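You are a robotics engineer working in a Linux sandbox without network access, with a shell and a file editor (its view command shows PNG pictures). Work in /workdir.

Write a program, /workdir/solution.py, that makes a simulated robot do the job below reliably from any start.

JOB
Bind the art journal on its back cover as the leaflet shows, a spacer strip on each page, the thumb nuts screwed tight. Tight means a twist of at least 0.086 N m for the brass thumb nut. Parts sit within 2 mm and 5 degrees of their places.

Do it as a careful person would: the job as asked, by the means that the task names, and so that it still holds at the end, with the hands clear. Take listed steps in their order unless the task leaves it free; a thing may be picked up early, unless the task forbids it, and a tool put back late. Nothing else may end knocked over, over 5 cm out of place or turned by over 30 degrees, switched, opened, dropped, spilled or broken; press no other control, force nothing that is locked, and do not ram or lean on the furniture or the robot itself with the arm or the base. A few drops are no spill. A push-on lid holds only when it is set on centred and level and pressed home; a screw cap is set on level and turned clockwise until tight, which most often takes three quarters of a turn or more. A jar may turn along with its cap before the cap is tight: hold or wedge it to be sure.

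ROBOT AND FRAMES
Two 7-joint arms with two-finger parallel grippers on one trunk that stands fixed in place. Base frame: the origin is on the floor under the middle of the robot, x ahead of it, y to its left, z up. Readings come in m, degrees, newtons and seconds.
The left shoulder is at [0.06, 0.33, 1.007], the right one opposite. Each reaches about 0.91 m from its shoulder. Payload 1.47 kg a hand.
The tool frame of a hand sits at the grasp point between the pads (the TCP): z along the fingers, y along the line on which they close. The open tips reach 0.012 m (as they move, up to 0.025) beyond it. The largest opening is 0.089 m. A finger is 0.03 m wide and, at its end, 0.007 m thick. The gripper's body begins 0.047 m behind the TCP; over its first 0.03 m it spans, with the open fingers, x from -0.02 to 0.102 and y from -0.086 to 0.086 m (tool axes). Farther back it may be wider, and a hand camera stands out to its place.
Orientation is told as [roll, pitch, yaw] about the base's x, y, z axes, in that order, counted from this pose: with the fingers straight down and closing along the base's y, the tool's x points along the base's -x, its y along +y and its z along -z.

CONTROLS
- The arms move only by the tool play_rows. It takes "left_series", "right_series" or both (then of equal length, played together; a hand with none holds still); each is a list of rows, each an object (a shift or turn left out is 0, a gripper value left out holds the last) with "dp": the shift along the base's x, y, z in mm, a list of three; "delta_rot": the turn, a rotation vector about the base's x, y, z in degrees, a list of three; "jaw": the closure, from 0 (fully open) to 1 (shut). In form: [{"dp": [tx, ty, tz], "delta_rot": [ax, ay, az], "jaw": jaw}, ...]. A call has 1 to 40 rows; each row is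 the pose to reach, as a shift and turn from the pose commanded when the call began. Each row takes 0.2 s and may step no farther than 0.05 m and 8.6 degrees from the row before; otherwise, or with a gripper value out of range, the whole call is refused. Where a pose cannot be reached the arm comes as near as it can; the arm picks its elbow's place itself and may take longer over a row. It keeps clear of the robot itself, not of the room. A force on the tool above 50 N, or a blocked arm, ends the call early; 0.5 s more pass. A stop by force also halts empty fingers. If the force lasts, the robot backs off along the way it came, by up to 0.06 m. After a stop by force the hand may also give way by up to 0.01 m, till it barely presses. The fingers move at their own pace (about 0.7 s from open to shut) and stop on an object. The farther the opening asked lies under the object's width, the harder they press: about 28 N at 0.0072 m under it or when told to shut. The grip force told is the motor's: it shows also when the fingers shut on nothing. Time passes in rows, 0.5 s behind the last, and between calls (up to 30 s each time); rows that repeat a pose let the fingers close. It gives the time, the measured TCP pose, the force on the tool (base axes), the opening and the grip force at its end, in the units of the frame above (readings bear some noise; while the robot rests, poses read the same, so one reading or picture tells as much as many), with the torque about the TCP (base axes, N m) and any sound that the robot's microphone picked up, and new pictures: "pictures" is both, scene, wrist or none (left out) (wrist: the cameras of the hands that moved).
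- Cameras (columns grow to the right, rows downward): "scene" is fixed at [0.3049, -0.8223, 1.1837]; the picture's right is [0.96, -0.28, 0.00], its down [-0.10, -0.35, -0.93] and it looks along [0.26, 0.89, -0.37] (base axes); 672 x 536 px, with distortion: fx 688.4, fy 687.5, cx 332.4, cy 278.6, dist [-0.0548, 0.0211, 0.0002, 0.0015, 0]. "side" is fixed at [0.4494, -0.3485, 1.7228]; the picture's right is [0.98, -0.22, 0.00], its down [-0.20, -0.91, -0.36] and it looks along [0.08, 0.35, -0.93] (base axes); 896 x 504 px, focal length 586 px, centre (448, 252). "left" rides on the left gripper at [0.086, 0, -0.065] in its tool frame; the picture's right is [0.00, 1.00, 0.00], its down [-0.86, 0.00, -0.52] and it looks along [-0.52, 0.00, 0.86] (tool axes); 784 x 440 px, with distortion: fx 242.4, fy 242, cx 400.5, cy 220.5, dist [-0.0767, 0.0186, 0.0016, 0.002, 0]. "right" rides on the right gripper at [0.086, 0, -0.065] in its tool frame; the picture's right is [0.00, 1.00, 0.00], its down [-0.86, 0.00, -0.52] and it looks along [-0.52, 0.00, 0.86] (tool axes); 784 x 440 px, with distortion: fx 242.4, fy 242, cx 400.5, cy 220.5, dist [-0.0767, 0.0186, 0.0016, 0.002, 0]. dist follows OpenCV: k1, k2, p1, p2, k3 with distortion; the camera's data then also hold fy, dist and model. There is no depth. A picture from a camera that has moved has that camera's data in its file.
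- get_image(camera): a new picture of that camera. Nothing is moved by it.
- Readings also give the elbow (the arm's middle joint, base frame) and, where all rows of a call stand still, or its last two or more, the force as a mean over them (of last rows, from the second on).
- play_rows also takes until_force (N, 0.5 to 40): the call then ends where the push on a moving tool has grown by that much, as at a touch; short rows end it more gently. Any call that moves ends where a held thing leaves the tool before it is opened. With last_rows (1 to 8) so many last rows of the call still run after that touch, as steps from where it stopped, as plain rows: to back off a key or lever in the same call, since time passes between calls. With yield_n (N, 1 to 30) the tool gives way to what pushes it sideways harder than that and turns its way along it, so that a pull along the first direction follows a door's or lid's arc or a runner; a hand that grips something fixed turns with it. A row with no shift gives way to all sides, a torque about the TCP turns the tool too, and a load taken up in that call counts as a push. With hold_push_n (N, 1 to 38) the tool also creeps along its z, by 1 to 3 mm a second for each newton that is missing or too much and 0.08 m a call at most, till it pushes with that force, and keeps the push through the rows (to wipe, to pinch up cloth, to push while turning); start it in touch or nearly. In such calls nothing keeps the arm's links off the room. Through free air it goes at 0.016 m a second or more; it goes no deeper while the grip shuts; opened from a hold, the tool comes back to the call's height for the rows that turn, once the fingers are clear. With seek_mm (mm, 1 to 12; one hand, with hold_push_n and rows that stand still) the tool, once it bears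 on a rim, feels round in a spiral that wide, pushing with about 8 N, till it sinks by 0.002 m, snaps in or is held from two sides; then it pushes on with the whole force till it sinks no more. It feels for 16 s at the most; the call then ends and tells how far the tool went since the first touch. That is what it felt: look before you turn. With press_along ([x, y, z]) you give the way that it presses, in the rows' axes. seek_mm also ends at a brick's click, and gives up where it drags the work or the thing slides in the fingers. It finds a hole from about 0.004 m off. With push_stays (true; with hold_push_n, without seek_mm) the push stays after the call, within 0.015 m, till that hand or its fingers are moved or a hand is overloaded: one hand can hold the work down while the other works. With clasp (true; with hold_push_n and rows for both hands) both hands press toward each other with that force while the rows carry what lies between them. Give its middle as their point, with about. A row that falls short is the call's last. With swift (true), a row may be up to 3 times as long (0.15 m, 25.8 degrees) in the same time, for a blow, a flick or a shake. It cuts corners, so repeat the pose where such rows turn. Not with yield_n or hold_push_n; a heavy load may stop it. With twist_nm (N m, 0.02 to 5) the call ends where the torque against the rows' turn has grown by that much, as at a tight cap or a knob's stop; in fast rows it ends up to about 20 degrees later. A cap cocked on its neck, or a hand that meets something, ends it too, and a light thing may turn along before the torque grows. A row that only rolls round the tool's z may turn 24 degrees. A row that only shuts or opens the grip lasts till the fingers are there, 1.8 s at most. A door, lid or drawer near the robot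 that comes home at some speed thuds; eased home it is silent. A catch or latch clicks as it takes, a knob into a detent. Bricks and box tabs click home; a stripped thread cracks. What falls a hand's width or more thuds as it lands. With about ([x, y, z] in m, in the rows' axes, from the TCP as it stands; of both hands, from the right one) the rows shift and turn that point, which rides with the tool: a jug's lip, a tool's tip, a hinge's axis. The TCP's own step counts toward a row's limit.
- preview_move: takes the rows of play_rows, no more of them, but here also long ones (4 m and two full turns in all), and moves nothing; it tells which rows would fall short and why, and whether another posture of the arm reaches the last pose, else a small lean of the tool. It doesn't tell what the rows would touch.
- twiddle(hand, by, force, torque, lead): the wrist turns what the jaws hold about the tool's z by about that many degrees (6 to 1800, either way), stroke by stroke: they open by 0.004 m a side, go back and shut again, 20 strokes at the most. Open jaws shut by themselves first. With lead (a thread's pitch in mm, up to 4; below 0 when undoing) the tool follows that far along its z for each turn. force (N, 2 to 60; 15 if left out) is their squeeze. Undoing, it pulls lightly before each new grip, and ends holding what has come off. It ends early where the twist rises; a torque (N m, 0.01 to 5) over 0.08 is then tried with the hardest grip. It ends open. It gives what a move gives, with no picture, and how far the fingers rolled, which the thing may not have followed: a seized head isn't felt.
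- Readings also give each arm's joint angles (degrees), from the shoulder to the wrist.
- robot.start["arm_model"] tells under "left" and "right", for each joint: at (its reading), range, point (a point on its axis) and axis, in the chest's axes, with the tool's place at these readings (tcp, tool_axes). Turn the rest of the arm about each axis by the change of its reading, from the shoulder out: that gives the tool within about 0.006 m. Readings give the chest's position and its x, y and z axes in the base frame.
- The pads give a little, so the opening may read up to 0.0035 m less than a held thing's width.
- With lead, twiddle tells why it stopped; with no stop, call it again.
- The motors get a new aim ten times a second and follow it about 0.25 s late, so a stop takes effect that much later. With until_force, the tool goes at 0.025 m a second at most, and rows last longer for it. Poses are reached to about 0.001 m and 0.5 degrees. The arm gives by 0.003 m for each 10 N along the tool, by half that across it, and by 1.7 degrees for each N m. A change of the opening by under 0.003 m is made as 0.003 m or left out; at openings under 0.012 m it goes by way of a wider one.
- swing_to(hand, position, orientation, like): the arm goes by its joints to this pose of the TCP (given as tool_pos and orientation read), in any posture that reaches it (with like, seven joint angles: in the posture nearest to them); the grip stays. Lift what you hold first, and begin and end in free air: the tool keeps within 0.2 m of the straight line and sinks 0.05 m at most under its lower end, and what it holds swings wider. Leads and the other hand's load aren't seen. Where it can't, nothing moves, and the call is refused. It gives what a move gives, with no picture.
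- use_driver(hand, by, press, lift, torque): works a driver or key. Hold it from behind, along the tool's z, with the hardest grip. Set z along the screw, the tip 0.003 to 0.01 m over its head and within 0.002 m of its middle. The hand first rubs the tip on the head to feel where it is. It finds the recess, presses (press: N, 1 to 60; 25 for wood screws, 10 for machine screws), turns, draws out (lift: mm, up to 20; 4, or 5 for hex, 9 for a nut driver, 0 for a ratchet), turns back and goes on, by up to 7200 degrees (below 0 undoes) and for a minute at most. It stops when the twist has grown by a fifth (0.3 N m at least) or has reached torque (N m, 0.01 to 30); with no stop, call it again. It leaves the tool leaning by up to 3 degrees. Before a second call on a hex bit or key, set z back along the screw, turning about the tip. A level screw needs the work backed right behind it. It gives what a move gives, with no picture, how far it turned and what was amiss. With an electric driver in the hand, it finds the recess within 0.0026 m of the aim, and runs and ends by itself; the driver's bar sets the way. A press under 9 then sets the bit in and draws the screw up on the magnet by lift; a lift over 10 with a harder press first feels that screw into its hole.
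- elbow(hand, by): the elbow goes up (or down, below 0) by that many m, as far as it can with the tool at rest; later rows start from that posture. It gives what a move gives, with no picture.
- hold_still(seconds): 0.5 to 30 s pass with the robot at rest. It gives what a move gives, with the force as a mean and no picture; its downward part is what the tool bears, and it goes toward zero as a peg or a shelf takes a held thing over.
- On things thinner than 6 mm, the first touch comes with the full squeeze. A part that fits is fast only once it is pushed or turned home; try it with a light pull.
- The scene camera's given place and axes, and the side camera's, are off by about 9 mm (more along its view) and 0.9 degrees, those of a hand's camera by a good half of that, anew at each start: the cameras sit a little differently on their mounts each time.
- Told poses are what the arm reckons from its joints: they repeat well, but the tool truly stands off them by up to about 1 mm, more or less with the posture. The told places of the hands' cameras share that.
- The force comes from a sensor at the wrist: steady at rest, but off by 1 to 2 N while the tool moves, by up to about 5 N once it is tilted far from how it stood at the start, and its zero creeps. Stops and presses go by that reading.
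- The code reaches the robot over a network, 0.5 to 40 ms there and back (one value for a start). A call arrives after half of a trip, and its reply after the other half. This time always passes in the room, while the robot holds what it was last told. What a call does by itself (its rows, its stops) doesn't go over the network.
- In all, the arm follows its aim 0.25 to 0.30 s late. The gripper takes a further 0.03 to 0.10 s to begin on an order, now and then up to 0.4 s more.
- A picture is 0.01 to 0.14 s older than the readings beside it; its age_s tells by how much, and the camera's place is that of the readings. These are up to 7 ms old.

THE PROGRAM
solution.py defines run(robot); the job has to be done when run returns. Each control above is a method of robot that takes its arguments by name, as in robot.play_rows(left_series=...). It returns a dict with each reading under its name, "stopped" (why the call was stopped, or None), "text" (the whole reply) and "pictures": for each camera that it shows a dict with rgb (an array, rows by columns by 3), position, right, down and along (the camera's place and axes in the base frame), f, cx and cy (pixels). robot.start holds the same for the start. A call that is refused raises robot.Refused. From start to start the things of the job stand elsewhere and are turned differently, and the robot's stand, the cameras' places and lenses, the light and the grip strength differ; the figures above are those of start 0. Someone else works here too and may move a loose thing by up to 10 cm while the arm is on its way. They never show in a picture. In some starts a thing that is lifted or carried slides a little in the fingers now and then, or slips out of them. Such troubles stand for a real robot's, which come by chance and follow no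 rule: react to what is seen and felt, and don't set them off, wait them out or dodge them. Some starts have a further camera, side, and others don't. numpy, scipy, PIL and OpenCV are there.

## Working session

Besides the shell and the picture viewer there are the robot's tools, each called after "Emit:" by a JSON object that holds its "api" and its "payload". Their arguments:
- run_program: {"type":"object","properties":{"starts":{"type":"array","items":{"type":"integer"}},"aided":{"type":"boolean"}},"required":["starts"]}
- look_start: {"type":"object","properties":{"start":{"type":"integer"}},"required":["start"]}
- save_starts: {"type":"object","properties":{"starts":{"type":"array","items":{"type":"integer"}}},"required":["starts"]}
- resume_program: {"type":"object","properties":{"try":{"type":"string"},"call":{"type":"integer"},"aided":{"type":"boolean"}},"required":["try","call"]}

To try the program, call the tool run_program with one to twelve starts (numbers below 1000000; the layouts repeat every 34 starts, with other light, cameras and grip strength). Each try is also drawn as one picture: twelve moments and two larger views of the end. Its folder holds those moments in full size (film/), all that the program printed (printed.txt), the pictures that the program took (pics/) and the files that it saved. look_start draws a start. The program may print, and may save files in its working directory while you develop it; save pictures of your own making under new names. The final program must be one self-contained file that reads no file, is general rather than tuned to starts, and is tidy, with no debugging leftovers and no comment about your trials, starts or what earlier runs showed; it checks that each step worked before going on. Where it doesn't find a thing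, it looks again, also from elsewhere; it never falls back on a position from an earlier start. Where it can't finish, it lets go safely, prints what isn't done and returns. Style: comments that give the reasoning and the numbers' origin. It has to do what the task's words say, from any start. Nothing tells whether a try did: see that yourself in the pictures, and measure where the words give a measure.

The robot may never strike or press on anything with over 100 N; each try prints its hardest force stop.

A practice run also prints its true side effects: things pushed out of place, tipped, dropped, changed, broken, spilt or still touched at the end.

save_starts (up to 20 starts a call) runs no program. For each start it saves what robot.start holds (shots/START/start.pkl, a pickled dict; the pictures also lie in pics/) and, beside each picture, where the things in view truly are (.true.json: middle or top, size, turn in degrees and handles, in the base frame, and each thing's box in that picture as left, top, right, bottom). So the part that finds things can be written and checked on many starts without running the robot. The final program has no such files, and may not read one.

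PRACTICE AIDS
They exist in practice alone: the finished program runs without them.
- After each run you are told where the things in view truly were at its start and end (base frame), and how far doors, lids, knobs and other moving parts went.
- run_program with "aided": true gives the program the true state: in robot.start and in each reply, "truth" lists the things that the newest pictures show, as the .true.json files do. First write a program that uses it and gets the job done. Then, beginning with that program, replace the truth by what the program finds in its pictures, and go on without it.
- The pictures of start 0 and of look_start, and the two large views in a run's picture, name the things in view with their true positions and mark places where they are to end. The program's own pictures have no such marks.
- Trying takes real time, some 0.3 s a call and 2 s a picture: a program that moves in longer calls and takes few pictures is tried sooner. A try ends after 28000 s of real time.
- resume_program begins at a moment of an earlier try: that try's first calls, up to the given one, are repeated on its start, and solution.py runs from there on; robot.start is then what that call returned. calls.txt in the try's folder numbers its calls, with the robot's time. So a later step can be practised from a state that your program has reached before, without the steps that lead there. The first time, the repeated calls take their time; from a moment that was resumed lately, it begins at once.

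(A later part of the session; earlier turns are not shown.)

```bash
cd /workdir && cat src/job.py
```

```text
# ---------------------------------------------------------------------------------------------
# The job.
# ---------------------------------------------------------------------------------------------
# Places from which the left hand looks over its half of the bench (the right one mirrors them):
# TCP from the bench's middle, bearing, lean. The wide spread of bearings settles the camera's mount.
LOOKOUTS = (((-0.07, 0.16, 0.17), -120, (0, -12)), ((-0.04, 0.20, 0.115), -135, (0, 0)),
            ((-0.06, 0.15, 0.115), -90, (0, 0)), ((-0.06, 0.23, 0.115), -60, (-18, 0)),
            ((-0.06, 0.20, 0.115), 0, (0, -18)), ((-0.06, 0.20, 0.115), 90, (0, 0)))
ASIDES = ((0, 0, 0), (-0.01, 0.09, 0.01), (-0.03, -0.08, 0.03))   # their shifts for a second and a third round
# Where a part is tried on the posts, in turn. A hole has 1.4 mm of play on a tip, and the aim is good to about 1 mm.
PECKS = 0.001 * np.array([(0, 0), (0, 2), (0, -2), (1.7, 1), (-1.7, -1), (1.7, -1), (-1.7, 1)])
# Twists in N m. The wrist's sensor wavers by some 0.03 while it turns, and the pads slip on a nut at 0.15 to 0.22.
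SNUG = 0.125   # shows that a nut has come down
TIGHT = 0.18   # the last turn: twice what is asked


class Setback(Exception):
    """Something did not come off; looking again may mend it."""


class Defeat(Exception):
    """The job cannot be finished."""


class Job:
    def __init__(self, robot):
        self.robot = robot
        self.hands = [Hand(robot, "right"), Hand(robot, "left")]
        self.hand = None      # the hand that is over the bench
        self.hold = None      # the pose, in its tool frame, of what it holds
        self.book_seen_by = None   # the hand that has measured the book since it was last touched
        self.room = None
        self.loose, self.stack = [], []

    # ----- Finding the things -----

    def first_look(self):
        pictures = self.robot.start["pictures"]
        views = [View(pictures[name]) for name in ("scene", "side") if name in pictures]
        views += [hand.view(pictures[hand.name]) for hand in self.hands]
        for hand in self.hands:
            hand.unfold()
        for bearing in (-90, -20, None):
            bench = find_bench(views)
            if bench is not None or bearing is None:
                return bench
            for hand in self.hands:
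                hand.move(hand_pose(hand.shoulder + (0.42, -0.12 * hand.side, 0.03), bearing * hand.side))
                views.append(hand.look())
                hand.move(hand.parking)

    def look_round(self, hand, middle, aside):
        self.call(hand)
        views = []
        for place, bearing, (roll, pitch) in LOOKOUTS:
            place = middle + np.multiply(np.add(place, aside), (1, hand.side, 1))
            hand.move(hand_pose(place, bearing * hand.side, (roll * hand.side, pitch, 0)), WIDEST)
            views.append(hand.look())
        return views

    def survey(self):
        bench = self.first_look()
        if bench is None:
            raise Defeat("the kit was not found")
        views, spots = {hand: [] for hand in self.hands}, {}
        for aside in ASIDES:
            for hand in self.hands:
                views[hand] += self.look_round(hand, bench[:3, 3], aside)
                if hand not in spots and (calibrated := calibrate(views[hand])):
                    hand.mount, spots[hand] = calibrated
                    hand.board_tint = np.median([view.find_board_tint() for view in views[hand]], axis=0)
                    for view in views[hand]:
                        view.remount(hand.mount)
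                        view.board = hand.board_tint
            if len(spots) == 2 and self.take_stock(sum(views.values(), []), np.vstack(list(spots.values())), bench):
                return
        raise Defeat("not all of the kit was found")

    def take_stock(self, views, spots, bench):
        plane = shift(*bench[:2, 3], find_level(spots, bench)) @ turn(Z, -90)
        score, pose = search(views, BACK, plane, (0.1, 0.1), swing=45, cell=0.002)[0]
        pose = level(fit_outline(views, BACK, pose, (0.003, 0.003, 0.0005, 0.1, 0.1, 2)).pose)
        back, bench = Part(BACK, spine_side(views, BACK, pose)), pose @ turn(Z, 90)
        leaflet = find_leaflet(spots, bench)
        self.stack, self.loose = [back], []
        for kind in dict.fromkeys(STEPS):
            drops = (REST, REST + BOARD) if kind is NUT else (0.0,)
            found = find_parts(views, kind, bench, self.stack + self.loose, drops)[:STEPS.count(kind)]
            self.loose += [Part(kind, self.refined(views, kind, pose)) for _, pose in found]
        if score < 0.3 or leaflet is None or len(self.loose) < len(STEPS):
            return False
        self.room = Room(views, bench, leaflet)
        return True

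    @staticmethod
    def refined(views, kind, pose):
        """A found part's pose, measured in the nearest views that show it, and which way round it lies."""
        showing = [view for view in views if view.share(kind.tint, apply(pose, outline(kind, -0.003))) > 0.2]
        near = sorted(showing or views, key=lambda view: np.linalg.norm(view.origin - pose[:3, 3]))[:4]
        fit = fit_outline(near, kind, pose, (0.004, 0.004, 0.004, 0.1, 0.1, 2))
        pose = level(fit.pose) if is_sure(fit) else pose
        return dome_up(near, pose) if kind is NUT else spine_side(views, kind, pose)

    def others(self, part):
        return [other for other in self.stack + self.loose if other is not part]

    def look_at(self, point, bearing, height):
        """A view of a place, from as nearly above it as the arm at work can get."""
        hand = self.hand
        easy = apply(self.room.bench, np.array([-0.12, 0.15 * hand.side, height]))
        poses = [hand_pose(place, bearing) for place in np.linspace((*point[:2], easy[2]), easy, 30)]
        self.travel(next((pose for pose in poses if np.isfinite(strain(hand, pose, self.room, WIDEST))), poses[-1]), WIDEST)
        return hand.look()

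    def call_to(self, point):
        """Have a hand at work that gets to this place: the one on its side, unless it lies near the middle."""
        across = apply(invert(self.room.bench), point)[1]
        self.call(self.hand if self.hand and across * self.hand.side > -0.06 else self.hands[int(across > 0)])

    def look_about(self, point):
        """Views of a place from three sides."""
        self.call_to(point)
        return [self.look_at(point, bearing, 0.09) for bearing in np.copysign(90, self.hand.bearing) * np.array([1, 0, -1])]

    def find(self, part):
        """Look for a lost part where it was last known to be, then three times all over the bench, then there again."""
        kind, bench = part.kind, self.room.bench
        twins = [other for other in self.others(part) if other.kind is kind and (kind.round or other in self.loose)]
        for aside in (None, *ASIDES, None):
            places = [part.pose]
            if aside is not None:
                views = sum((self.look_round(hand, bench[:3, 3], aside) for hand in self.hands), [])
                places = [pose for _, pose in find_parts(views, kind, bench, twins, (0.0, REST, REST + BOARD))[:2]]
            for place in places:
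                views = self.look_about(place[:3, 3])
                for view in views:
                    view.hide([apply(twin.pose, body_of(kind)) for twin in twins])
                pose = see_astray(views, kind, shift(*place[:2, 3], self.room.level) @ turn(Z, azimuth(part.pose[:3, 0])))
                if pose is not None:
                    part.missed = part.missed if distance(pose, part.pose) < 0.02 else []
                    part.pose, part.lost = spine_side(views, kind, pose), False
                    return
        raise Defeat(f"the {kind.name} cannot be found")

    def locate(self, part, views):
        """Measure a loose part in close views, before it is taken."""
        pose = see_near(views, part.kind, part.pose)
        if pose is None:
            part.lost = True
            raise Setback(f"the {part.kind.name} is not where it was")
        before, part.pose = part.pose, spine_side(views, part.kind, pose)
        if distance(before, part.pose) > 0.008 or before[:3, 0] @ part.pose[:3, 0] < 0:
            raise Setback(f"the {part.kind.name} lies otherwise than it did")

    def fit_book(self, views, moved):
        """Measure the book by its top sheets, given a guess of how it has moved. Tells whether they lie as they should."""
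        sheets = [part for part in self.stack if not part.kind.round]
        # A strip is too narrow to tell its own height, so the page under it comes first.
        sheets = sheets[-2:] if sheets[-1].kind is STRIP else sheets[-1:]
        places, sure = [], False
        for sheet, slack in zip(sheets, (0.002, 0.001)):
            fit = see_stacked(views, sheet.kind, moved @ sheet.pose, slack)
            sure = shows(views, sheet.kind, fit) and tilt(fit.pose) < 4
            if sure:
                moved = level(fit.pose) @ invert(sheet.pose)
                places.append(moved @ self.stack[0].pose)
        if sure:
            moved = level(np.mean(places, axis=0)) @ invert(self.stack[0].pose)
            for part in self.stack:
                part.pose = moved @ part.pose
        self.book_seen_by = self.hand if sure else None
        return sure

    def see_book(self):
        """Measure the book with the hand that is to work on it: it has play in its brackets, and each arm has
        its own small errors. One view confuses farther with lower, so there are two, about a quarter turn apart."""
        hand = self.hand
        views = [hand.look(), self.look_at(self.stack[0].pose[:3, 3], 0 if abs(hand.bearing) > 45 else -90 * hand.side, 0.07)]
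        return self.fit_book(views, np.eye(4))

    def find_book(self):
        """Look for a book that has been nudged, from three sides. Failing that too, it is taken to lie
        where it last did: the posts are felt for in any case."""
        sheet = [part for part in self.stack if part.kind.spine][-1]
        views = self.look_about(sheet.pose[:3, 3])
        _, place = search(views, sheet.kind, sheet.pose, (0.04, 0.04), swing=15)[0]
        for hidden in np.linspace(0, STRIP.width, 4):   # a strip may hide the page's spine
            if self.fit_book(views, place @ shift(0, hidden, 0) @ invert(sheet.pose)):
                return

    def seat(self, kind, post):
        """Where the next part is to lie."""
        height = sum(part.kind.thick for part in self.stack if not part.kind.round) + (WASHER.thick if kind is NUT else 0)
        return self.stack[0].pose @ shift(post, BACK.spine - kind.spine, height)

    def free_places(self, part):
        """Where a part can be laid down, the nearest to the robot first: on empty rests or, if it is round, between them."""
        kinds = (STRIP,) if part.kind is STRIP else (*PAGES, FRONT)
        homes = [other.home for other in self.stack + self.loose if other.kind in kinds]
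        free = [home for home in homes if not any(covers(kinds[-1], home, other.pose[:3, 3], 0.012) for other in self.others(part))]
        return [home @ shift(0, 0, -REST * part.kind.round) @ turn(Z, half)
                for home in sorted(free, key=lambda home: home[0, 3]) for half in (0, 180)]

    # ----- Moving about -----

    def call(self, hand):
        """One hand works at a time; the other waits out of its way."""
        if self.hand is not hand:
            self.park()
        self.hand = hand

    def park(self):
        if self.hand:
            if self.room:
                self.travel(self.hand.parking, WIDEST)
            self.hand.move(self.hand.parking, WIDEST)
            self.hand = None

    def travel(self, goal, opening=None, load=None):
        """Go up to cruising height and over to above the goal. `load` is the kind of part that is held."""
        hand = self.hand
        points = np.vstack([hand_points(hand.opening), hand_points(opening or hand.opening)]
                           + ([apply(self.hold, body_of(load))] if load else []))
        up = self.room.cruising(hand.aim, points, load)
        stopped = hand.move(up, step=0.015) if distance(up, hand.aim) > 0.002 else None
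        if stopped == FELL_SHORT:   # at the end of its reach, an arm gets higher only by drawing in
            stopped = hand.move(shift(0.04 * unit((hand.shoulder - up[:3, 3]) * (1, 1, 0))) @ up, step=0.015)
        stopped = stopped or hand.play(self.room.way(hand, goal, points, load), opening)
        if stopped:
            raise Setback(f"the {hand.name} arm was stopped: {stopped}")

    # ----- Taking and laying down -----

    def planner(self, part):
        return Planner(self.hands, self.hand, self.room, self.stack + self.loose, part)

    def pick(self, part, grasp):
        """Look at the part from above and from close by, and take it."""
        hand, grip, kind, planner = grasp.hand, grasp.grip, part.kind, self.planner(part)
        self.travel(planner.settled(grasp), grip.opening)
        part.missed.append(planner.settled(grasp))   # until it is held
        views = [hand.look()]
        self.locate(part, views)
        above = np.ptp(apply(part.pose, body_of(kind))[:, 2]) + 0.016
        hand.move(shift(0, 0, above) @ planner.settled(grasp), step=0.02)
        self.locate(part, views + [hand.look()])
        pose, part.lost = planner.settled(grasp), True
        # On a bare top the pads get hold only with their very tips, so they go on until they feel it,
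        # to some 3 mm under the part; but not if it lies on its like, which they would take along.
        deeper = max(0.0, 0.0055 - overlap_of(kind, part.pose, grip, pose))
        deeper *= not any(straddles(pose, grip, other) for other in self.others(part))
        if hand.sink(shift(0, 0, -deeper) @ pose) > 0.0055:
            raise Setback(f"the fingers met something beside the {kind.name}")
        if not hand.grip(grip.kind):
            hand.set_jaws(grip.opening)
            raise Setback(f"the {kind.name} was not gripped")
        part.missed = []
        # The pads draw the part onto their middle line; along them it stays where it was seen.
        along, _, up = (grip.pose @ invert(hand.measured) @ as_gripped(kind, part.pose)[1])[:3, 3]
        self.hold = invert(grip.pose) @ shift(along, 0, up) @ turn(Z, -grasp.facing)

    def carry(self, part, goal):
        """Bring the held part to above the hand's goal."""
        try:
            self.travel(goal, load=part.kind)
        finally:
            part.pose = self.hand.measured @ self.hold

    def lay_down(self, part):
        """Lay the held part on a free place: a sheet near the robot and with its spine as on the book,
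        where it is taken best; a round part near by. How a nut then lies has to be seen."""
        hand, kind, opening = self.hand, part.kind, part.kind.width + APPROACH

        def cost(place):
            unlike = 50 * distance(place, part.pose) if kind.round else -500 * kind.spine * place[:3, 0] @ self.stack[0].pose[:3, 0]
            return strain(hand, place @ invert(self.hold), self.room, opening) + 200 * place[0, 3] + unlike

        place = min((place @ turn(Z, by) for place in self.free_places(part) for by in range(0, 180, 15 if kind.round else 180)), key=cost)
        pose = place @ invert(self.hold)
        self.carry(part, pose)
        hand.sink(shift(0, 0, -0.015) @ pose)
        part.pose, part.lost = place, kind is NUT or hand.read("gripper_width") < kind.width - 0.007
        self.let_go(opening)

    def let_go(self, opening):
        self.hold = None
        self.hand.set_jaws(opening)

    def relay(self, part):
        """Move a part that lies aslant, or too far off for a true grip, to where it can be taken well.
        If the pads have little or no room beside it, push it to where they have."""
        if part.pose is part.home:   # so far it has been seen from afar only
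            self.find(part)
        planner, grasp = self.planner(part), None
        if planner.grasp(part.pose, rough=True):
            grasps = (planner.grasp(part.pose, place, rough=True) for place in self.free_places(part)[:6])
            grasp = min(filter(None, grasps), key=lambda grasp: grasp.cost + 200 * grasp.seat[0, 3], default=None)
        # Each grasp and each push that has not helped speaks for the other.
        doubt = grasp.cost + 60 * len(part.missed) - 40 * len(part.aimed_at) if grasp else np.inf
        push = planner.push() if doubt > 120 else None
        if push and push.cost < doubt - 50:
            self.push(part, push)
            raise Setback(f"the {part.kind.name} had to be pushed clear")
        if not grasp:
            part.lost = True
            raise Setback(f"the {part.kind.name} cannot be got at")
        self.call(grasp.hand)
        self.pick(part, grasp)
        if part.kind is NUT:   # let go at a slant, it falls onto the face that is nearest to the ground
            self.hold[:3, :3] = (turn(Y, -righting(self.hand.measured, part.pose)) @ self.hold)[:3, :3]
        self.lay_down(part)

    def push(self, part, push):
        hand, way = push.hand, unit(push.by)
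        self.call(hand)
        self.travel(push.pose, PUSHING)
        self.book_seen_by, part.missed, part.lost = None, [], True
        part.aimed_at.append(part.pose[:3, 3] + push.by)
        hand.move(shift(0, 0, np.ptp(apply(part.pose, body_of(part.kind))[:, 2]) + 0.015) @ push.pose, step=0.01)
        # The tips feel for the ground and glide just above it. 3 N stop them: little more would slide the board.
        deeper = 0.003 * push.on_ground
        if hand.sink(shift(0, 0, -deeper) @ push.pose) < deeper + 0.003:
            hand.rise(0.0007)
            start = hand.aim
            hand.move(shift(push.by + RUN_UP * way) @ start, step=0.002, until_force=3)
            part.pose = shift(hand.aim[:3, 3] - start[:3, 3] - RUN_UP * way) @ part.pose
            hand.move(shift(-0.003 * way) @ hand.aim)
        hand.rise(0.005, opening=0.012)

    # ----- The steps -----

    def bring(self, part, post):
        """Take a part and set it on its post or posts."""
        def plan():
            hides_book = covers(BACK, self.stack[0].pose, part.pose[:3, 3], 0.02) and not part.kind.round
            if not (part.lost or is_aslant(part.kind, part.pose) or hides_book or len(part.missed) > 1):
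                return self.planner(part).grasp(part.pose, seat)

        seat = self.seat(part.kind, post)
        grasp = plan()
        if not grasp:
            self.relay(part)
            grasp = plan()
        if not grasp:
            raise Setback(f"the {part.kind.name} cannot be brought to the book yet")
        self.call(grasp.hand)
        if self.book_seen_by is not grasp.hand:
            self.travel(grasp.seat @ turn(Z, grasp.facing) @ grasp.grip.pose, WIDEST)
            if not self.see_book():
                self.find_book()
                self.call(grasp.hand)
            grasp = grasp._replace(seat=self.seat(part.kind, post) @ invert(seat) @ grasp.seat)
        self.pick(part, grasp)
        self.book_seen_by = None
        (self.set_on if part.kind is NUT else self.thread)(part, grasp)

    def offer(self, part, grasp):
        """Hold the part over the posts and see how it lies in the fingers. Returns the hand's pose with it seated."""
        hand, seat, facing = self.hand, grasp.seat, turn(Z, grasp.facing)
        self.carry(part, seat @ invert(self.hold))
        view = hand.look()
        if not hand.holds(part.kind):
            raise Setback(f"the {part.kind.name} slipped from the fingers")
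        self.hold = invert(hand.measured) @ see_held(view, grasp.grip, hand.measured @ self.hold @ facing).pose @ invert(facing)
        if hand.spare_reach(seat @ invert(self.hold)) < 0.0005:
            raise Setback(f"the {part.kind.name} has slid in the fingers so that the arm falls short")
        return seat @ invert(self.hold)

    def thread(self, part, grasp):
        """Lower a sheet or a washer over the posts and let go of it on the stack."""
        hand, kind = self.hand, part.kind
        tips, shoulders = self.stack[0].pose[2, 3] - grasp.seat[2, 3] + np.array([POST_TOP, SHOULDER])
        seated = self.offer(part, grasp)
        # The fingertips reach below the part and land first; it slides the rest of the way by its own weight.
        landed = grasp.seat[2, 3] - apply(seated, hand_points(kind.width))[:, 2].min()
        for aside in PECKS:
            goal = shift(*aside, 0) @ seated
            hand.move(shift(0, 0, tips + 0.003) @ goal, step=0.01)
            height = hand.sink(goal)
            if not hand.holds(kind):
                raise Setback(f"the {kind.name} slipped from the fingers")
            if height < (tips + max(shoulders, landed)) / 2:
                break
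        else:
            raise Setback(f"the {kind.name} did not go over the posts")
        # A sheet has to get past the shoulders, where its holes have 0.5 mm of play, and on until a finger
        # is on the page beneath or on its collage: let go higher up, a page tips and jams.
        enough = min(landed + ART + 0.0025, max(shoulders - 0.0022, landed * (kind is STRIP) + 0.001))
        for _ in range(3):
            if height > enough and hand.holds(kind) and not kind.round:
                height = hand.seek(goal)
        part.pose, part.lost = grasp.seat, not hand.holds(kind)
        self.let_go(kind.width + 0.012)

    def press_spine(self, sheet):
        """Press a sheet that hangs on the posts down onto the stack, with the fingertips between its holes."""
        hand, kind = self.hand, sheet.kind
        goal = choose_stance(hand, self.room, sheet.pose @ shift(0, kind.spine, kind.thick - 0.003), (0, 180))
        self.travel(goal, PUSHING)
        self.book_seen_by = None
        hand.move(shift(0, 0, self.room.level + POST_TOP + 0.012 - sheet.pose[2, 3]) @ goal, step=0.01)
        height = hand.sink(goal)
        for _ in range(4):
            if height > 0.0055:
                height = hand.seek(goal)
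        hand.rise(0.005, opening=0.012)
        if height > 0.0055:
            sheet.lost = True
            raise Setback(f"the {kind.name} does not go down the posts")

    def press_home(self, washer):
        """A washer is let go above the post's shoulder and may hang on it, 2.3 mm too high. Feel its
        top against the cover with the fingertips astride the post, and rub it down if it does."""
        hand = self.hand
        goal = choose_stance(hand, self.room, shift(0, 0, -0.005) @ washer.pose, range(-180, 180, 15))
        self.travel(goal, WASHER.width + 0.012)
        hand.move(shift(0, 0, 0.013) @ goal, step=0.01)
        cover = hand.sink(goal)
        hand.rise(0.009)
        hand.set_jaws(0.010)
        height = hand.rub_down(goal, cover + WASHER.thick + 0.001, [0.0024] * 4) - cover
        if not WASHER.thick / 2 < height < WASHER.thick + 0.001:
            washer.lost = True
            raise Setback("the washer does not lie on the cover")

    def set_on(self, nut, grasp):
        """Set a nut on its post and start it on its thread. It mirrors what is round it and the pads hide
        its sides, so how it lies in the fingers is felt rather than seen."""
        hand = self.hand
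        tips = self.stack[0].pose[2, 3] + POST_TOP - grasp.seat[2, 3]
        sunk = shift(0, 0, tips - NUT_SINKS - 0.005) @ grasp.seat @ invert(self.hold)
        self.carry(nut, sunk)
        # The nut sinks lower with its hole on the tip than with its rim.
        on_rim = shift(0.0055 * sunk[:3, 1]) @ sunk
        hand.move(shift(0, 0, NUT_SINKS + 0.012) @ on_rim, step=0.01)
        rim = hand.sink(on_rim)
        hand.rise(0.003)
        if not hand.holds(NUT):
            raise Setback("the nut slipped from the fingers")
        if rim < NUT_SINKS / 2:
            raise Setback("the nut did not meet its post")
        hand.move(shift(0, 0, rim + 0.003) @ sunk)
        if hand.rub_down(sunk, rim - NUT_SINKS / 2, (0.0024, 0.0034, 0.0044, 0.0034)) > rim - NUT_SINKS / 2 or not hand.holds(NUT):
            raise Setback("the nut did not go onto its post")
        axis = level(hand.measured @ self.hold)
        hand.play(stroke(axis, invert(axis) @ hand.aim, 60, press=0.001))
        nut.pose, nut.lost = shift(*axis[:2, 3], grasp.seat[2, 3]), False
        self.let_go(NUT.width + 0.010)

    def tighten(self, nut):
        """Turn a nut down in strokes. It has come down when the twist stops a stroke, and then a slow turn twice over."""
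        hand = self.hand
        grip, start, sweep = choose_stroke(hand, self.room, nut.pose)
        axis = shift(0, 0, 0.002) @ nut.pose   # halfway down its thread
        first = axis @ turn(Z, start) @ grip.pose
        self.travel(first, NUT.width + 0.010)
        nut.lost = True
        if hand.move(first, step=0.004, until_force=5):
            raise Setback("the fingers met something beside the nut")

        def turned():
            return max(bearing_and_lean(first)[0] - hand.bearing, 0.0)

        stops = 0
        for _ in range(0, 9 * 360, sweep):   # the thread has six turns
            if not hand.grip(NUT):
                hand.set_jaws(NUT.width + 0.010)
                raise Setback("the nut is not on its post")
            while stops < 3 and turned() < sweep - 16:
                grip = invert(axis) @ hand.aim
                poses = stroke(axis, grip, 16, step=2, press=0) if stops else stroke(axis, grip, sweep - turned())
                stops = stops + 1 if hand.play(poses, twist_nm=SNUG) else 0
            if stops == 3:
                hand.play(stroke(axis, invert(axis) @ hand.aim, 16, step=2, press=0), twist_nm=TIGHT)
            hand.set_jaws(NUT.width + 0.010)
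            if stops == 3:
                nut.lost = False
                return
            hand.play(stroke(axis, invert(axis) @ first, turned(), press=0)[-2::-1] + [first])
        raise Setback("the nut does not get tight")

    def add(self, kind, post):
        """Put a part of this kind on the stack: the one nearest to the book, so that none is
        carried over its like, and of two as near, the one on the side of the hand at work."""
        shoulder = (self.hand or self.hands[0]).shoulder
        part = min((part for part in self.loose if part.kind is kind),
                   key=lambda part: distance(part.pose, self.stack[0].pose) + 0.2 * np.linalg.norm(part.pose[:3, 3] - shoulder))
        for _ in range(16):
            try:
                self.place(part, post)
                self.loose.remove(part)
                self.stack.append(part)
                return
            except (Setback, self.robot.Refused, ValueError) as setback:   # the last: a picture held too little for a fit
                print(f"Setback: {setback}")
                self.empty_hand(part)
        raise Defeat(f"the {kind.name} could not be put on")

    def place(self, part, post):
        kind = part.kind
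        if part.lost:
            self.find(part)
        seat = self.seat(kind, post)
        if is_threaded(kind, part.pose, seat):
            part.pose = shift(*part.pose[:2, 3], seat[2, 3]) if kind.round else seat
            if not kind.round:
                self.press_spine(part)
        else:
            self.bring(part, post)
            if not (kind.round or part.lost):
                self.travel(self.hand.aim, WIDEST)
                self.stack.append(part)
                part.lost = not self.see_book()
                self.stack.pop()
        if part.lost:
            raise Setback(f"the {kind.name} does not show flat on the book")
        if kind.round:
            (self.tighten if kind is NUT else self.press_home)(part)

    def empty_hand(self, part):
        """After a setback: lay down what is still held, and open the jaws."""
        hand = self.hand
        if self.hold is not None:
            hand.rest()   # the fingers may still be on their way
            if hand.read("gripper_width") > hand.opening + 0.002:
                try:
                    return self.lay_down(part)
                except Setback as setback:
                    print(f"Setback: {setback}")
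            self.let_go(part.kind.width + APPROACH)


def run(robot):
    job, done = Job(robot), 0
    try:
        job.survey()
        for kind in STEPS:
            job.add(kind, POSTS[done % 2] if kind.round else 0.0)
            done += 1
        print("The journal is bound.")
    except (Defeat, Setback, robot.Refused, ValueError) as trouble:
        print(f"Not done, since {trouble}. Still to be put on: {', '.join(kind.name for kind in STEPS[done:])}.")
    try:
        job.park()
    except (Setback, robot.Refused) as trouble:
        print(f"The hand is not back in its place, since {trouble}.")
```

```bash
cd /workdir && cat src/plan.py src/room.py
```

```text
# ---------------------------------------------------------------------------------------------
# Choosing a grasp. The pads pinch a part across its width. The far parts lie beyond the reach of
# an upright hand, so the hand may roll about the line on which it closes: the pads then stay flat
# on the part's edges, and the wrist comes some 5 mm nearer to the shoulder for each degree.
# ---------------------------------------------------------------------------------------------
APPROACH = 0.007   # the jaws come down this much wider than the part, which is seen to about 1 mm
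PUSHING = 0.002    # their opening while they push a part; shut on nothing, they would press on each other
RUN_UP = 0.005     # they come down this far behind the part that they push


class Grip:
    """A way to hold a kind of part: the point `spot` of the pads' lower edge lies under the point
    `offset` of the part's middle line, and the hand is rolled and pitched about it."""

    def __init__(self, kind, roll, spot=0.0, offset=0.0, pitch=0.0):
        self.kind, self.offset = kind, offset
        self.roll = roll
        spot -= 0.0003 * roll   # of a rolled pad, the low end does the holding
        # The pads' lowest corner goes 7.8 mm under the part's top: a slide of 4 mm does not lose it
        # then, and the rests leave that much room. A rolled pad overlaps less, so it gets 1 mm more.
        corner = (0.015 + np.sign(roll) * spot) * abs(np.sin(np.radians(roll)))
        self.below = -0.002 if kind is NUT else 0.0078 - kind.thick + min(0.00004 * abs(roll), 0.001) - corner
        self.pose = (shift(offset, 0, -self.below) @ turn(X, pitch) @ turn(Y, -roll) @ DOWN
                     @ shift(-spot, 0, -tip_length(kind.width)))
        self.opening = kind.width + APPROACH
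        # Where the pads get hold: of a long edge 3 mm from their low corners, of a round part at the spot.
        along = np.clip(-0.012 * np.sign(roll), spot - (kind.length - kind.width) / 2, spot + (kind.length - kind.width) / 2)
        self.holding = np.array([(along, side * kind.width / 2, tip_length(kind.width)) for side in (1, -1)])
        # Leaning counts against a grip, the more so with the camera on the low side.
        self.handicap = max(roll, -1.5 * roll) + 1500 * abs(spot) + 500 * abs(offset) + 10 * abs(pitch)


@cache
def grips(kind, rough):
    """The grips for a kind. To be moved only, a sheet need not be held true: the hand may then take it
    by its very end, and pitch, which adds 4 mm of reach a degree."""
    if kind.round:
        return [Grip(kind, roll, spot) for roll in range(-24, 37, 4) for spot in np.arange(-0.009, 0.013, 0.003)
                if abs(spot - 0.0003 * roll) < (0.0101 if kind is NUT else 0.0126)]
    offsets = [mm / 1000 for mm in (0, 10, 20, 30) + (45,) * rough if mm == 0 or kind.length > kind.width]
    return [Grip(kind, roll, 0.0, offset, pitch) for roll in range(-12, 45, 4)
            for offset in np.union1d(offsets, np.negative(offsets)) for pitch in (0,) + (-4, 4, -7, 7) * rough]


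def is_aslant(kind, pose):
    """Whether a part tilts too much to go over the posts as it is."""
    return tilt(pose) > (12 if kind.round else 3)


def steepness(pose):
    """By how many degrees a sheet rises across its width, toward its spine."""
    return np.degrees(np.arcsin(pose[2, 1]))


def as_gripped(kind, pose):
    """The shape and pose that a part has for the pads. Of a sheet that lies aslant they meet the outermost
    edges, as of a narrower one at the height of its lower edge; a round part they take by its level diameter.
    A sheet that is held over 16 degrees askew may flip up, so the hand follows a steep one but for 12."""
    if not is_aslant(kind, pose):
        return kind, level(pose)
    frame = shift(apply(pose, kind.thick / 2 * Z))
    if kind.round:
        shape = kind._replace(thick=WASHER.thick, round=tilt(pose) > 168)   # upside down, all diameters are level
        return shape, frame @ turn(Z, azimuth(pose[:3, 0 if shape.round else 2])) @ shift(0, 0, -shape.thick / 2)
    across = unit(np.cross(Z, pose[:3, 0]))
    frame[:3, :3] = np.transpose([pose[:3, 0], across, np.cross(pose[:3, 0], across)])
    frame = frame @ turn(X, np.sign(steepness(pose)) * max(abs(steepness(pose)) - 12, 0))
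    _, side, low = apply(invert(frame) @ pose, corners_of(kind.length, kind.width, kind.thick)).min(axis=0)
    return kind._replace(width=round(-2 * side, 3)), frame @ shift(0, 0, low)


def overlap_of(kind, pose, grip, hand_pose):
    """How far the shallower pad reaches under the top of a part at this pose."""
    if kind.round:
        kind, pose = as_gripped(kind, pose)
    return kind.thick - apply(invert(pose) @ hand_pose, grip.holding)[:, 2].max()


def straddles(hand_pose, grip, other):
    """Whether the open jaws, give or take 4 mm, would pass on both sides of another part and then shut on it."""
    along, across, _ = apply(invert(hand_pose) @ other.pose, outline(other.kind, 0, 400)).T
    across = across[abs(along) < 0.015]
    return across.size > 0 and abs(across).max() < grip.opening / 2 + 0.004 and np.ptp(across) > grip.kind.width - 0.002


def righting(hand_pose, pose):
    """The roll, in degrees from this pose of the hand, that brings a part in it nearest to upright.
    Beyond -24 degrees the camera would meet the bench, beyond 52 the back of the hand."""
    rolls = np.arange(-24, 53, 2) - np.degrees(np.arcsin(hand_pose[2, 0]))
    return min(rolls, key=lambda by: tilt(hand_pose @ turn(Y, by) @ invert(hand_pose) @ pose))


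def strain(hand, pose, room, opening):
    """How awkward it is to work at this pose from above, in degrees of lean; infinite if it cannot be done."""
    points = hand_points(opening)
    spare = hand.spare_reach(room.cruising(pose, points))
    gap = room.sideroom(apply(pose, points)) if spare > 0.003 else 0.0
    if gap < 0.004:
        return np.inf
    twisted = abs(bearing_and_lean(pose)[0] + 90 * hand.side)   # the wrist is at ease with the camera facing inward
    return 6 * ramp(spare, 0.015, 0.003) + 30 * ramp(gap, 0.014, 0.004) + 0.03 * twisted


Grasp = namedtuple("Grasp", "hand grip facing seat cost")
Push = namedtuple("Push", "hand pose by on_ground cost")


class Planner:
    """Ways to get at one part among the others. `near` is the hand that is at work."""

    def __init__(self, hands, near, room, parts, part):
        self.hands, self.near, self.room, self.parts, self.part = hands, near, room, parts, part
        # The things around: as they are, grown by how well their places are known, and by a gap that is comfortable.
        self.bare, self.tight, self.roomy = (room.heights(parts, part, margin) for margin in (0.0, 0.0015, 0.007))

    def raised(self, heights, pose, grip):
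        points = np.vstack([hand_points(grip.opening), hand_points(grip.kind.width)])
        return max(0.0, 0.001 - self.room.above(heights, apply(pose, points)).min())

    def settled(self, grasp):
        """The hand's pose for a grasp, raised as far as the things around need it."""
        pose = as_gripped(self.part.kind, self.part.pose)[1] @ turn(Z, grasp.facing) @ grasp.grip.pose
        return shift(0, 0, self.raised(self.tight, pose, grasp.grip)) @ pose

    def grasp(self, place, seat=None, rough=False):
        """The least awkward way to take the part from a place and to bring it to a seat, or None."""
        part = self.part
        kind, lying = as_gripped(part.kind, place)
        facings = range(-180, 180, 15 if kind.round else 180)
        options = []
        for hand, grip in product(self.hands, grips(kind, rough)):
            takes, sets = ({facing: strain(hand, pose @ turn(Z, facing) @ grip.pose, self.room, grip.opening) if pose is not None else 0
                            for facing in facings} for pose in (lying, seat))
            if kind is NUT:   # it has to be turned at once, clockwise
                sets = {facing: max(sets[wrap(facing - by)] for by in range(0, 61, 15)) for facing in facings}
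            for facing in facings:
                seated = facing if kind.spine else min(sets, key=sets.get)
                cost = grip.handicap + takes[facing] + sets[seated] + (0 if hand is self.near else 6)
                if np.isfinite(cost):
                    options.append(Grasp(hand, grip, facing, None if seat is None else seat @ turn(Z, seated - facing), cost))
        best = None
        for option in sorted(options, key=lambda option: option.cost):
            if best and option.cost > best.cost:
                break
            pose = lying @ turn(Z, option.facing) @ option.grip.pose
            needed = self.raised(self.tight, pose, option.grip)
            overlap = overlap_of(part.kind, place, option.grip, shift(0, 0, needed) @ pose)
            askew = np.degrees(np.arcsin(abs(pose[:3, 1] @ place[:3, 2])))
            if overlap < -0.001 or askew > 16.5:   # heights are seen to about 1 mm
                continue
            wished = self.raised(self.roomy, pose, option.grip)
            cost = option.cost + 8000 * needed + 2000 * min(wished - needed, 0.006) + 70 * ramp(overlap, 0.002, 0.0)
            cost += 70 * ramp(abs(steepness(place)), 17, 40) * (not part.kind.round)
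            if part.kind is NUT:   # to fall over its rim, it needs a turn of 34 degrees from its side and of 63 from its dome
                cost += 5 * max(min(0.6 * tilt(place), 74) - abs(righting(pose, place)), 0)
            cost += 40 * sum(distance(pose, miss) < 0.012 and pose[:3, 1] @ miss[:3, 1] > 0.85 for miss in part.missed)
            if not best or cost < best.cost:
                best = option._replace(cost=cost)
        return best

    def resting(self, pose):
        """How the part comes to lie at the place of this pose: on the lowest plane that clears all that is under it."""
        kind, flat = self.part.kind, level(pose)
        under = np.vstack([outline(kind, grown, 200) for grown in np.arange(-0.001, -kind.width / 2, -0.003)]) * (1, 1, 0)
        gaps = self.room.above(self.bare, apply(flat, under))
        gaps[gaps < -0.002 - apply(pose, under)[:, 2].max() + flat[2, 3]] = REST   # it cannot climb
        up, along, across = linprog([1, 0, 0], -np.c_[np.ones(len(under)), under[:, :2]], gaps, bounds=(None, None)).x
        return flat @ shift(0, 0, up) @ turn(np.degrees(np.arctan([across, -along, 0])))

    def slides(self, way):
        """As the part is pushed this way, until its rim meets something: how many mm it has gone, and how it then lies.
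        A rim that touches something may be seen within it, so rings farther in are watched too; a round part glances off."""
        kind, room, pose, gone = self.part.kind, self.room, self.part.pose, 0
        rings = np.vstack([outline(kind, -inset - 0.0025 * kind.round, 200) for inset in (0.0015, 0.0035, 0.0055)]) * (1, 1, 0)
        for goal in (6, 12, 18, 26, 40, 60, 80):
            rim = apply(pose, rings)
            sunk = np.minimum(room.above(self.bare, rim), 0.0) - 0.0015   # what it already lies on is no obstacle
            free = 0
            while gone + free < goal:
                moved = rim + way * (free + 2) / 1000
                if (room.above(self.bare, moved) < sunk).any() or room.sideroom(moved) < min(room.sideroom(rim), 0.005):
                    break
                free += 2
            if free > 2:
                pose, gone = self.resting(shift(way * free / 1000) @ pose), gone + free
                yield gone, pose
            if gone < goal:
                return

    def pushers(self, by):
        """The ways to shift the part so, with the tips of the nearly shut fingers behind its edge."""
        kind, room, way = self.part.kind, self.room, unit(by)
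        along = turn(Z, azimuth(way))
        rim = apply(invert(along) @ self.part.pose, outline(kind, 0, 400))
        with_part = room.heights(self.parts, None, 0.0015)
        path = np.linspace(0, by + RUN_UP * way, 2 + int(np.linalg.norm(by) / 0.005))
        for facing, roll in product(range(0, 360, 90), range(-24, 37, 8)):
            turned = turn(Z, facing) @ turn(Y, -roll) @ DOWN
            if turned[0, 2] > 0.01:   # fingers that slant forward would ride up on the part
                continue
            points = apply(turned, hand_points(PUSHING))
            lowest = points[points[:, 2] < points[:, 2].min() + 0.0002]
            leading = lowest[lowest[:, 0] > lowest[:, 0].max() - 0.0005]
            # A push a little off the middle turns a part by a few degrees only.
            tips = np.ptp(leading[:, 1])
            for aside in np.linspace(-1, 1, 7) * (0.45 * tips if kind.round else tips / 2 + min(np.ptp(rim[:, 1]) / 4, 0.01)):
                met = rim[abs(rim[:, 1] - rim[:, 1].mean() - aside) < tips / 2 + 0.001]
                behind, _, height = met[met[:, 0] < met[:, 0].min() + 0.001].mean(axis=0)
                # The tips go as low as they can, to keep up with a part that drops off what it leans on.
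                pose = along @ shift((behind - RUN_UP, rim[:, 1].mean() + aside, height - 0.025) - leading.mean(axis=0)) @ turned
                start = apply(pose, hand_points(PUSHING))
                swept = (start[start[:, 2] < room.level + 0.05] + path[:, None]).reshape(-1, 3)
                ground, beside, needed, wished = (0.001 - room.above(*pair).min() for pair in
                                                  ((self.tight, start), (with_part, start), (self.tight, swept), (self.roomy, swept)))
                needed = max(needed, beside, 0.0)
                overlap = 0.025 + kind.thick / 2 - needed
                pose = shift(0, 0, needed) @ pose
                cost = abs(roll) + 1000 * abs(aside) + 10 * (tips < 0.01)
                cost += 2000 * np.clip(wished - needed, 0, 0.006) + 70 * ramp(overlap, 0.002, 0.0)
                for hand in self.hands if overlap > 0 else []:
                    effort = max(strain(hand, shift(step) @ pose, room, PUSHING) for step in path[[0, -1]])
                    yield Push(hand, pose, by, ground > needed - 0.0005, cost + effort + (0 if hand is self.near else 6))

    def push(self):
        """The Push after which the part is taken best, or None."""
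        part, options = self.part, []
        for way in circle(1, 0, 8 if part.kind.round else 4) @ level(part.pose)[:3, :3].T:
            for mm, place in self.slides(way):
                push = min(self.pushers(way * mm / 1000), key=lambda push: push.cost, default=None)
                if push is None or np.isinf(push.cost):
                    break
                grasp = self.grasp(place, rough=True)
                ahead, across, _ = apply(invert(self.room.bench), place[:3, 3])
                # With no grasp in sight, the nearer to the robot the better; but it is not to leave the board.
                cost = push.cost + (grasp.cost + 0.3 * mm if grasp else 400 + 500 * ahead - mm)
                cost += 5000 * (max(-0.12 - ahead, 0) + max(abs(across) - 0.29, 0))
                cost += 150 * sum(np.linalg.norm(place[:3, 3] - aim) < 0.012 for aim in part.aimed_at)
                options.append(push._replace(cost=cost))
        return min(options, key=lambda push: push.cost, default=None)


def is_threaded(kind, pose, seat):
    """Whether a part seen at this pose has its holes on the posts, at whatever height. The book has 2 mm of play
    and may have been nudged: a flat sheet below the tips would have to be 10 mm off to lie beside a post."""
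    holes = np.array([(x, kind.spine, 0) for x in ((0,) if kind.round else POSTS)])
    seen = apply(invert(seat) @ pose, holes)
    low = not (kind.round or is_aslant(kind, pose)) and pose[2, 3] < seat[2, 3] + 0.004
    return np.linalg.norm((seen[:, None] - holes)[..., :2], axis=2).min(axis=1).max() < (0.008 if low else 0.0045)


def choose_stance(hand, room, spot, facings):
    """The easiest pose in which the hand has the lowest edge of its fingertips on a spot, given as a level pose."""
    def cost(stance):
        roll, pose = stance
        effort = abs(roll) + 0.05 * abs(bearing_and_lean(pose)[0] - hand.bearing)
        return effort + strain(hand, pose, room, NUT.width + 0.012)

    return min(((roll, spot @ turn(Z, facing) @ turn(Y, -roll) @ DOWN @ shift(0.013 * np.sign(roll), 0, -tip_length(0.01)))
                for roll in range(-24, 37, 4) for facing in facings), key=cost)[1]


def choose_stroke(hand, room, nut):
    """The grip, the facing and the sweep (degrees) of the longest stroke that can turn a nut on its post."""
    facings = np.arange(-180, 181, 10)
    best = (-np.inf,)
    for roll in range(-24, 25, 4):
        grip = Grip(NUT, roll)
        free = [np.isfinite(strain(hand, nut @ turn(Z, facing) @ grip.pose, room, NUT.width + 0.010)) for facing in facings]
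        sweep = 0
        for facing, here, before in zip(facings[1:], free[1:], free):
            sweep = sweep + 10 if here and before else 0
            best = max(best, (min(sweep, 200) - 3 * abs(roll), grip, facing, min(sweep, 200)), key=lambda option: option[0])
    return best[1:]


def stroke(axis, grip, degrees, step=8, press=0.0006):
    """The poses of a hand that turns a nut clockwise. It follows the thread, and `press` m more: 2 N to make it bite."""
    return [axis @ shift(0, 0, -press - PITCH * by / 360) @ turn(Z, -by) @ grip
            for by in np.linspace(0, degrees, int(np.ceil(degrees / step)) + 1)[1:]]
# ---------------------------------------------------------------------------------------------
# What the hands must keep clear of.
# ---------------------------------------------------------------------------------------------
def body_of(kind):
    """The corners of the space that a part takes up, in its own frame."""
    return corners_of(kind.length, kind.width, kind.thick + (ART if kind is NUT else 0), kind.round)


def fixtures_of(part):
    """The bodies that stay where a part lay: the rests under it, or the back cover's brackets and posts."""
    if part.kind is BACK:
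        posts = [corners_of(HOLE, HOLE, POST_TOP, True) + (x, BACK.spine, 0) for x in POSTS]
        brackets = [corners_of(*size, BACK.thick) + np.multiply(place, (*corner, 0)) for corner in product((-1, 1), repeat=2)
                    for size, place in (((0.018, 0.004), (0.059, 0.032, 0)), ((0.004, 0.018), (0.066, 0.025, 0)))]
        return [apply(part.pose, body) for body in posts + brackets]
    if part.kind is NUT:
        return []
    if part.kind is WASHER:   # a pedestal with a pin through the hole
        return [apply(part.home, corners_of(0.012, 0.012, WASHER.thick, True))]
    apart, length, width = (0.054, 0.010, 0.011) if part.kind is STRIP else (0.0305, 0.008, 0.030)
    return [apply(part.home, corners_of(length, width, 0) + (x, 0, 0)) for x in (-apart, apart)]


class Room:
    """A map of heights round the bench, the leaflet that leans behind it, and the wall behind that."""
    HALF, CELL = np.array([0.40, 0.60]), 0.001

    def __init__(self, views, bench, leaflet):
        self.bench, self.leaflet = bench, leaflet
        self.level = bench[2, 3]
        # The leaflet's top comes no nearer to the wall than this, so the wall is taken to begin there.
        self.wall = (invert(bench) @ leaflet @ shift(0, LEAFLET[1], 0))[0, 3] + 0.04
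        (pale,), _ = plan_view(views, [PALE], bench @ shift(0, 0, -REST), self.HALF, 2 * self.CELL)
        pale = cv2.morphologyEx(cv2.resize(pale, None, fx=2, fy=2), cv2.MORPH_OPEN, np.ones((9, 9), np.uint8))
        self.ground = np.where(pale < 0, self.level - REST - BOARD, self.level - REST).astype(np.float32)
        for outline in cv2.findContours((pale > 0).astype(np.uint8), cv2.RETR_EXTERNAL, cv2.CHAIN_APPROX_SIMPLE)[0]:
            board = cv2.boxPoints(cv2.minAreaRect(outline))   # a board goes on under the parts that hide it
            cv2.fillConvexPoly(self.ground, board.round().astype(np.int32), self.level - REST)

    def cells(self, points):
        cells = np.round((apply(invert(self.bench), points)[:, :2] + self.HALF) / self.CELL)
        return np.clip(cells, 0, 2 * self.HALF / self.CELL).astype(np.int32)

    def heights(self, parts, without, margin):
        """The map with the parts and fixtures on it, all grown sideways by a margin."""
        bodies = [apply(part.pose, body_of(part.kind)) for part in parts if part is not without]
        heights = self.ground.copy()
        for body in sorted(bodies + [b for part in parts for b in fixtures_of(part)], key=lambda b: b[:, 2].max()):
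            cv2.fillConvexPoly(heights, cv2.convexHull(self.cells(body)), float(body[:, 2].max()))
        return cv2.dilate(heights, cv2.getStructuringElement(cv2.MORPH_ELLIPSE, [2 * round(margin / self.CELL) + 1] * 2))

    def above(self, heights, points):
        """How high each point is above the map."""
        return points[:, 2] - heights[tuple(self.cells(points).T[::-1])]

    def sideroom(self, points):
        """How far the points stay from the wall and from the leaflet, which has its stand behind it."""
        across, up, out = apply(invert(self.leaflet), points).T
        leaflet = np.max([abs(across) - LEAFLET[0] / 2, up - LEAFLET[1], out], axis=0)
        return min(leaflet.min(), self.wall - apply(invert(self.bench), points)[:, 0].max())

    def cruising(self, pose, points, load=None):
        """The pose, raised until these points of the tool pass over the posts with nuts on them. A round part
        could turn over or roll off if it fell from there, so away from the book it is carried just above the rests."""
        points = apply(pose, points)
        if not (load and load.round):
            return shift(0, 0, max(0.0, self.level + POST_TOP + 0.017 - points[:, 2].min())) @ pose
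        apart = (abs(apply(invert(self.bench), points)[:, :2]) - (BACK.width / 2, BACK.length / 2)).max(axis=1)
        floor = self.level + 0.012 + (POST_TOP + 0.005) * ramp(apart, 0.055, 0.015)
        return shift(0, 0, (floor - points[:, 2]).max()) @ pose

    def way(self, hand, goal, points, load):
        """Poses at cruising height from over the hand to over the goal, drawn back from the leaflet if need be.
        A page is carried along the free lane in front of the posts: if it falls there, it lies flat and unharmed."""
        def ahead(pose):
            return (invert(self.bench) @ pose)[0, 3]

        def room(pose):
            return min(0.015, 0.015 + hand.spare_reach(pose), self.sideroom(apply(pose, points)))

        start, end = ends = self.cruising(hand.aim, points, load), self.cruising(goal, points, load)
        lane = [shift(self.bench[:3, 0] * (-0.016 - ahead(pose))) @ pose for pose in ends]
        back = [shift(self.bench[:3, 0] * min(0.0, -0.05 - ahead(pose))) @ pose for pose in ends]
        in_lane = load is not None and load.width > 0.03 and distance(*ends) > 0.03
        ways = [[self.cruising(pose, points, load) for a, b in zip([start] + stops, stops + [end])
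                 for pose in glide(a, b, 0.02 if load else 0.04)]
                for stops in [lane] * int(in_lane) + [[], back[1:], back[:1], back]]
        return max(ways, key=lambda poses: round(min(map(room, poses)), 3))
```

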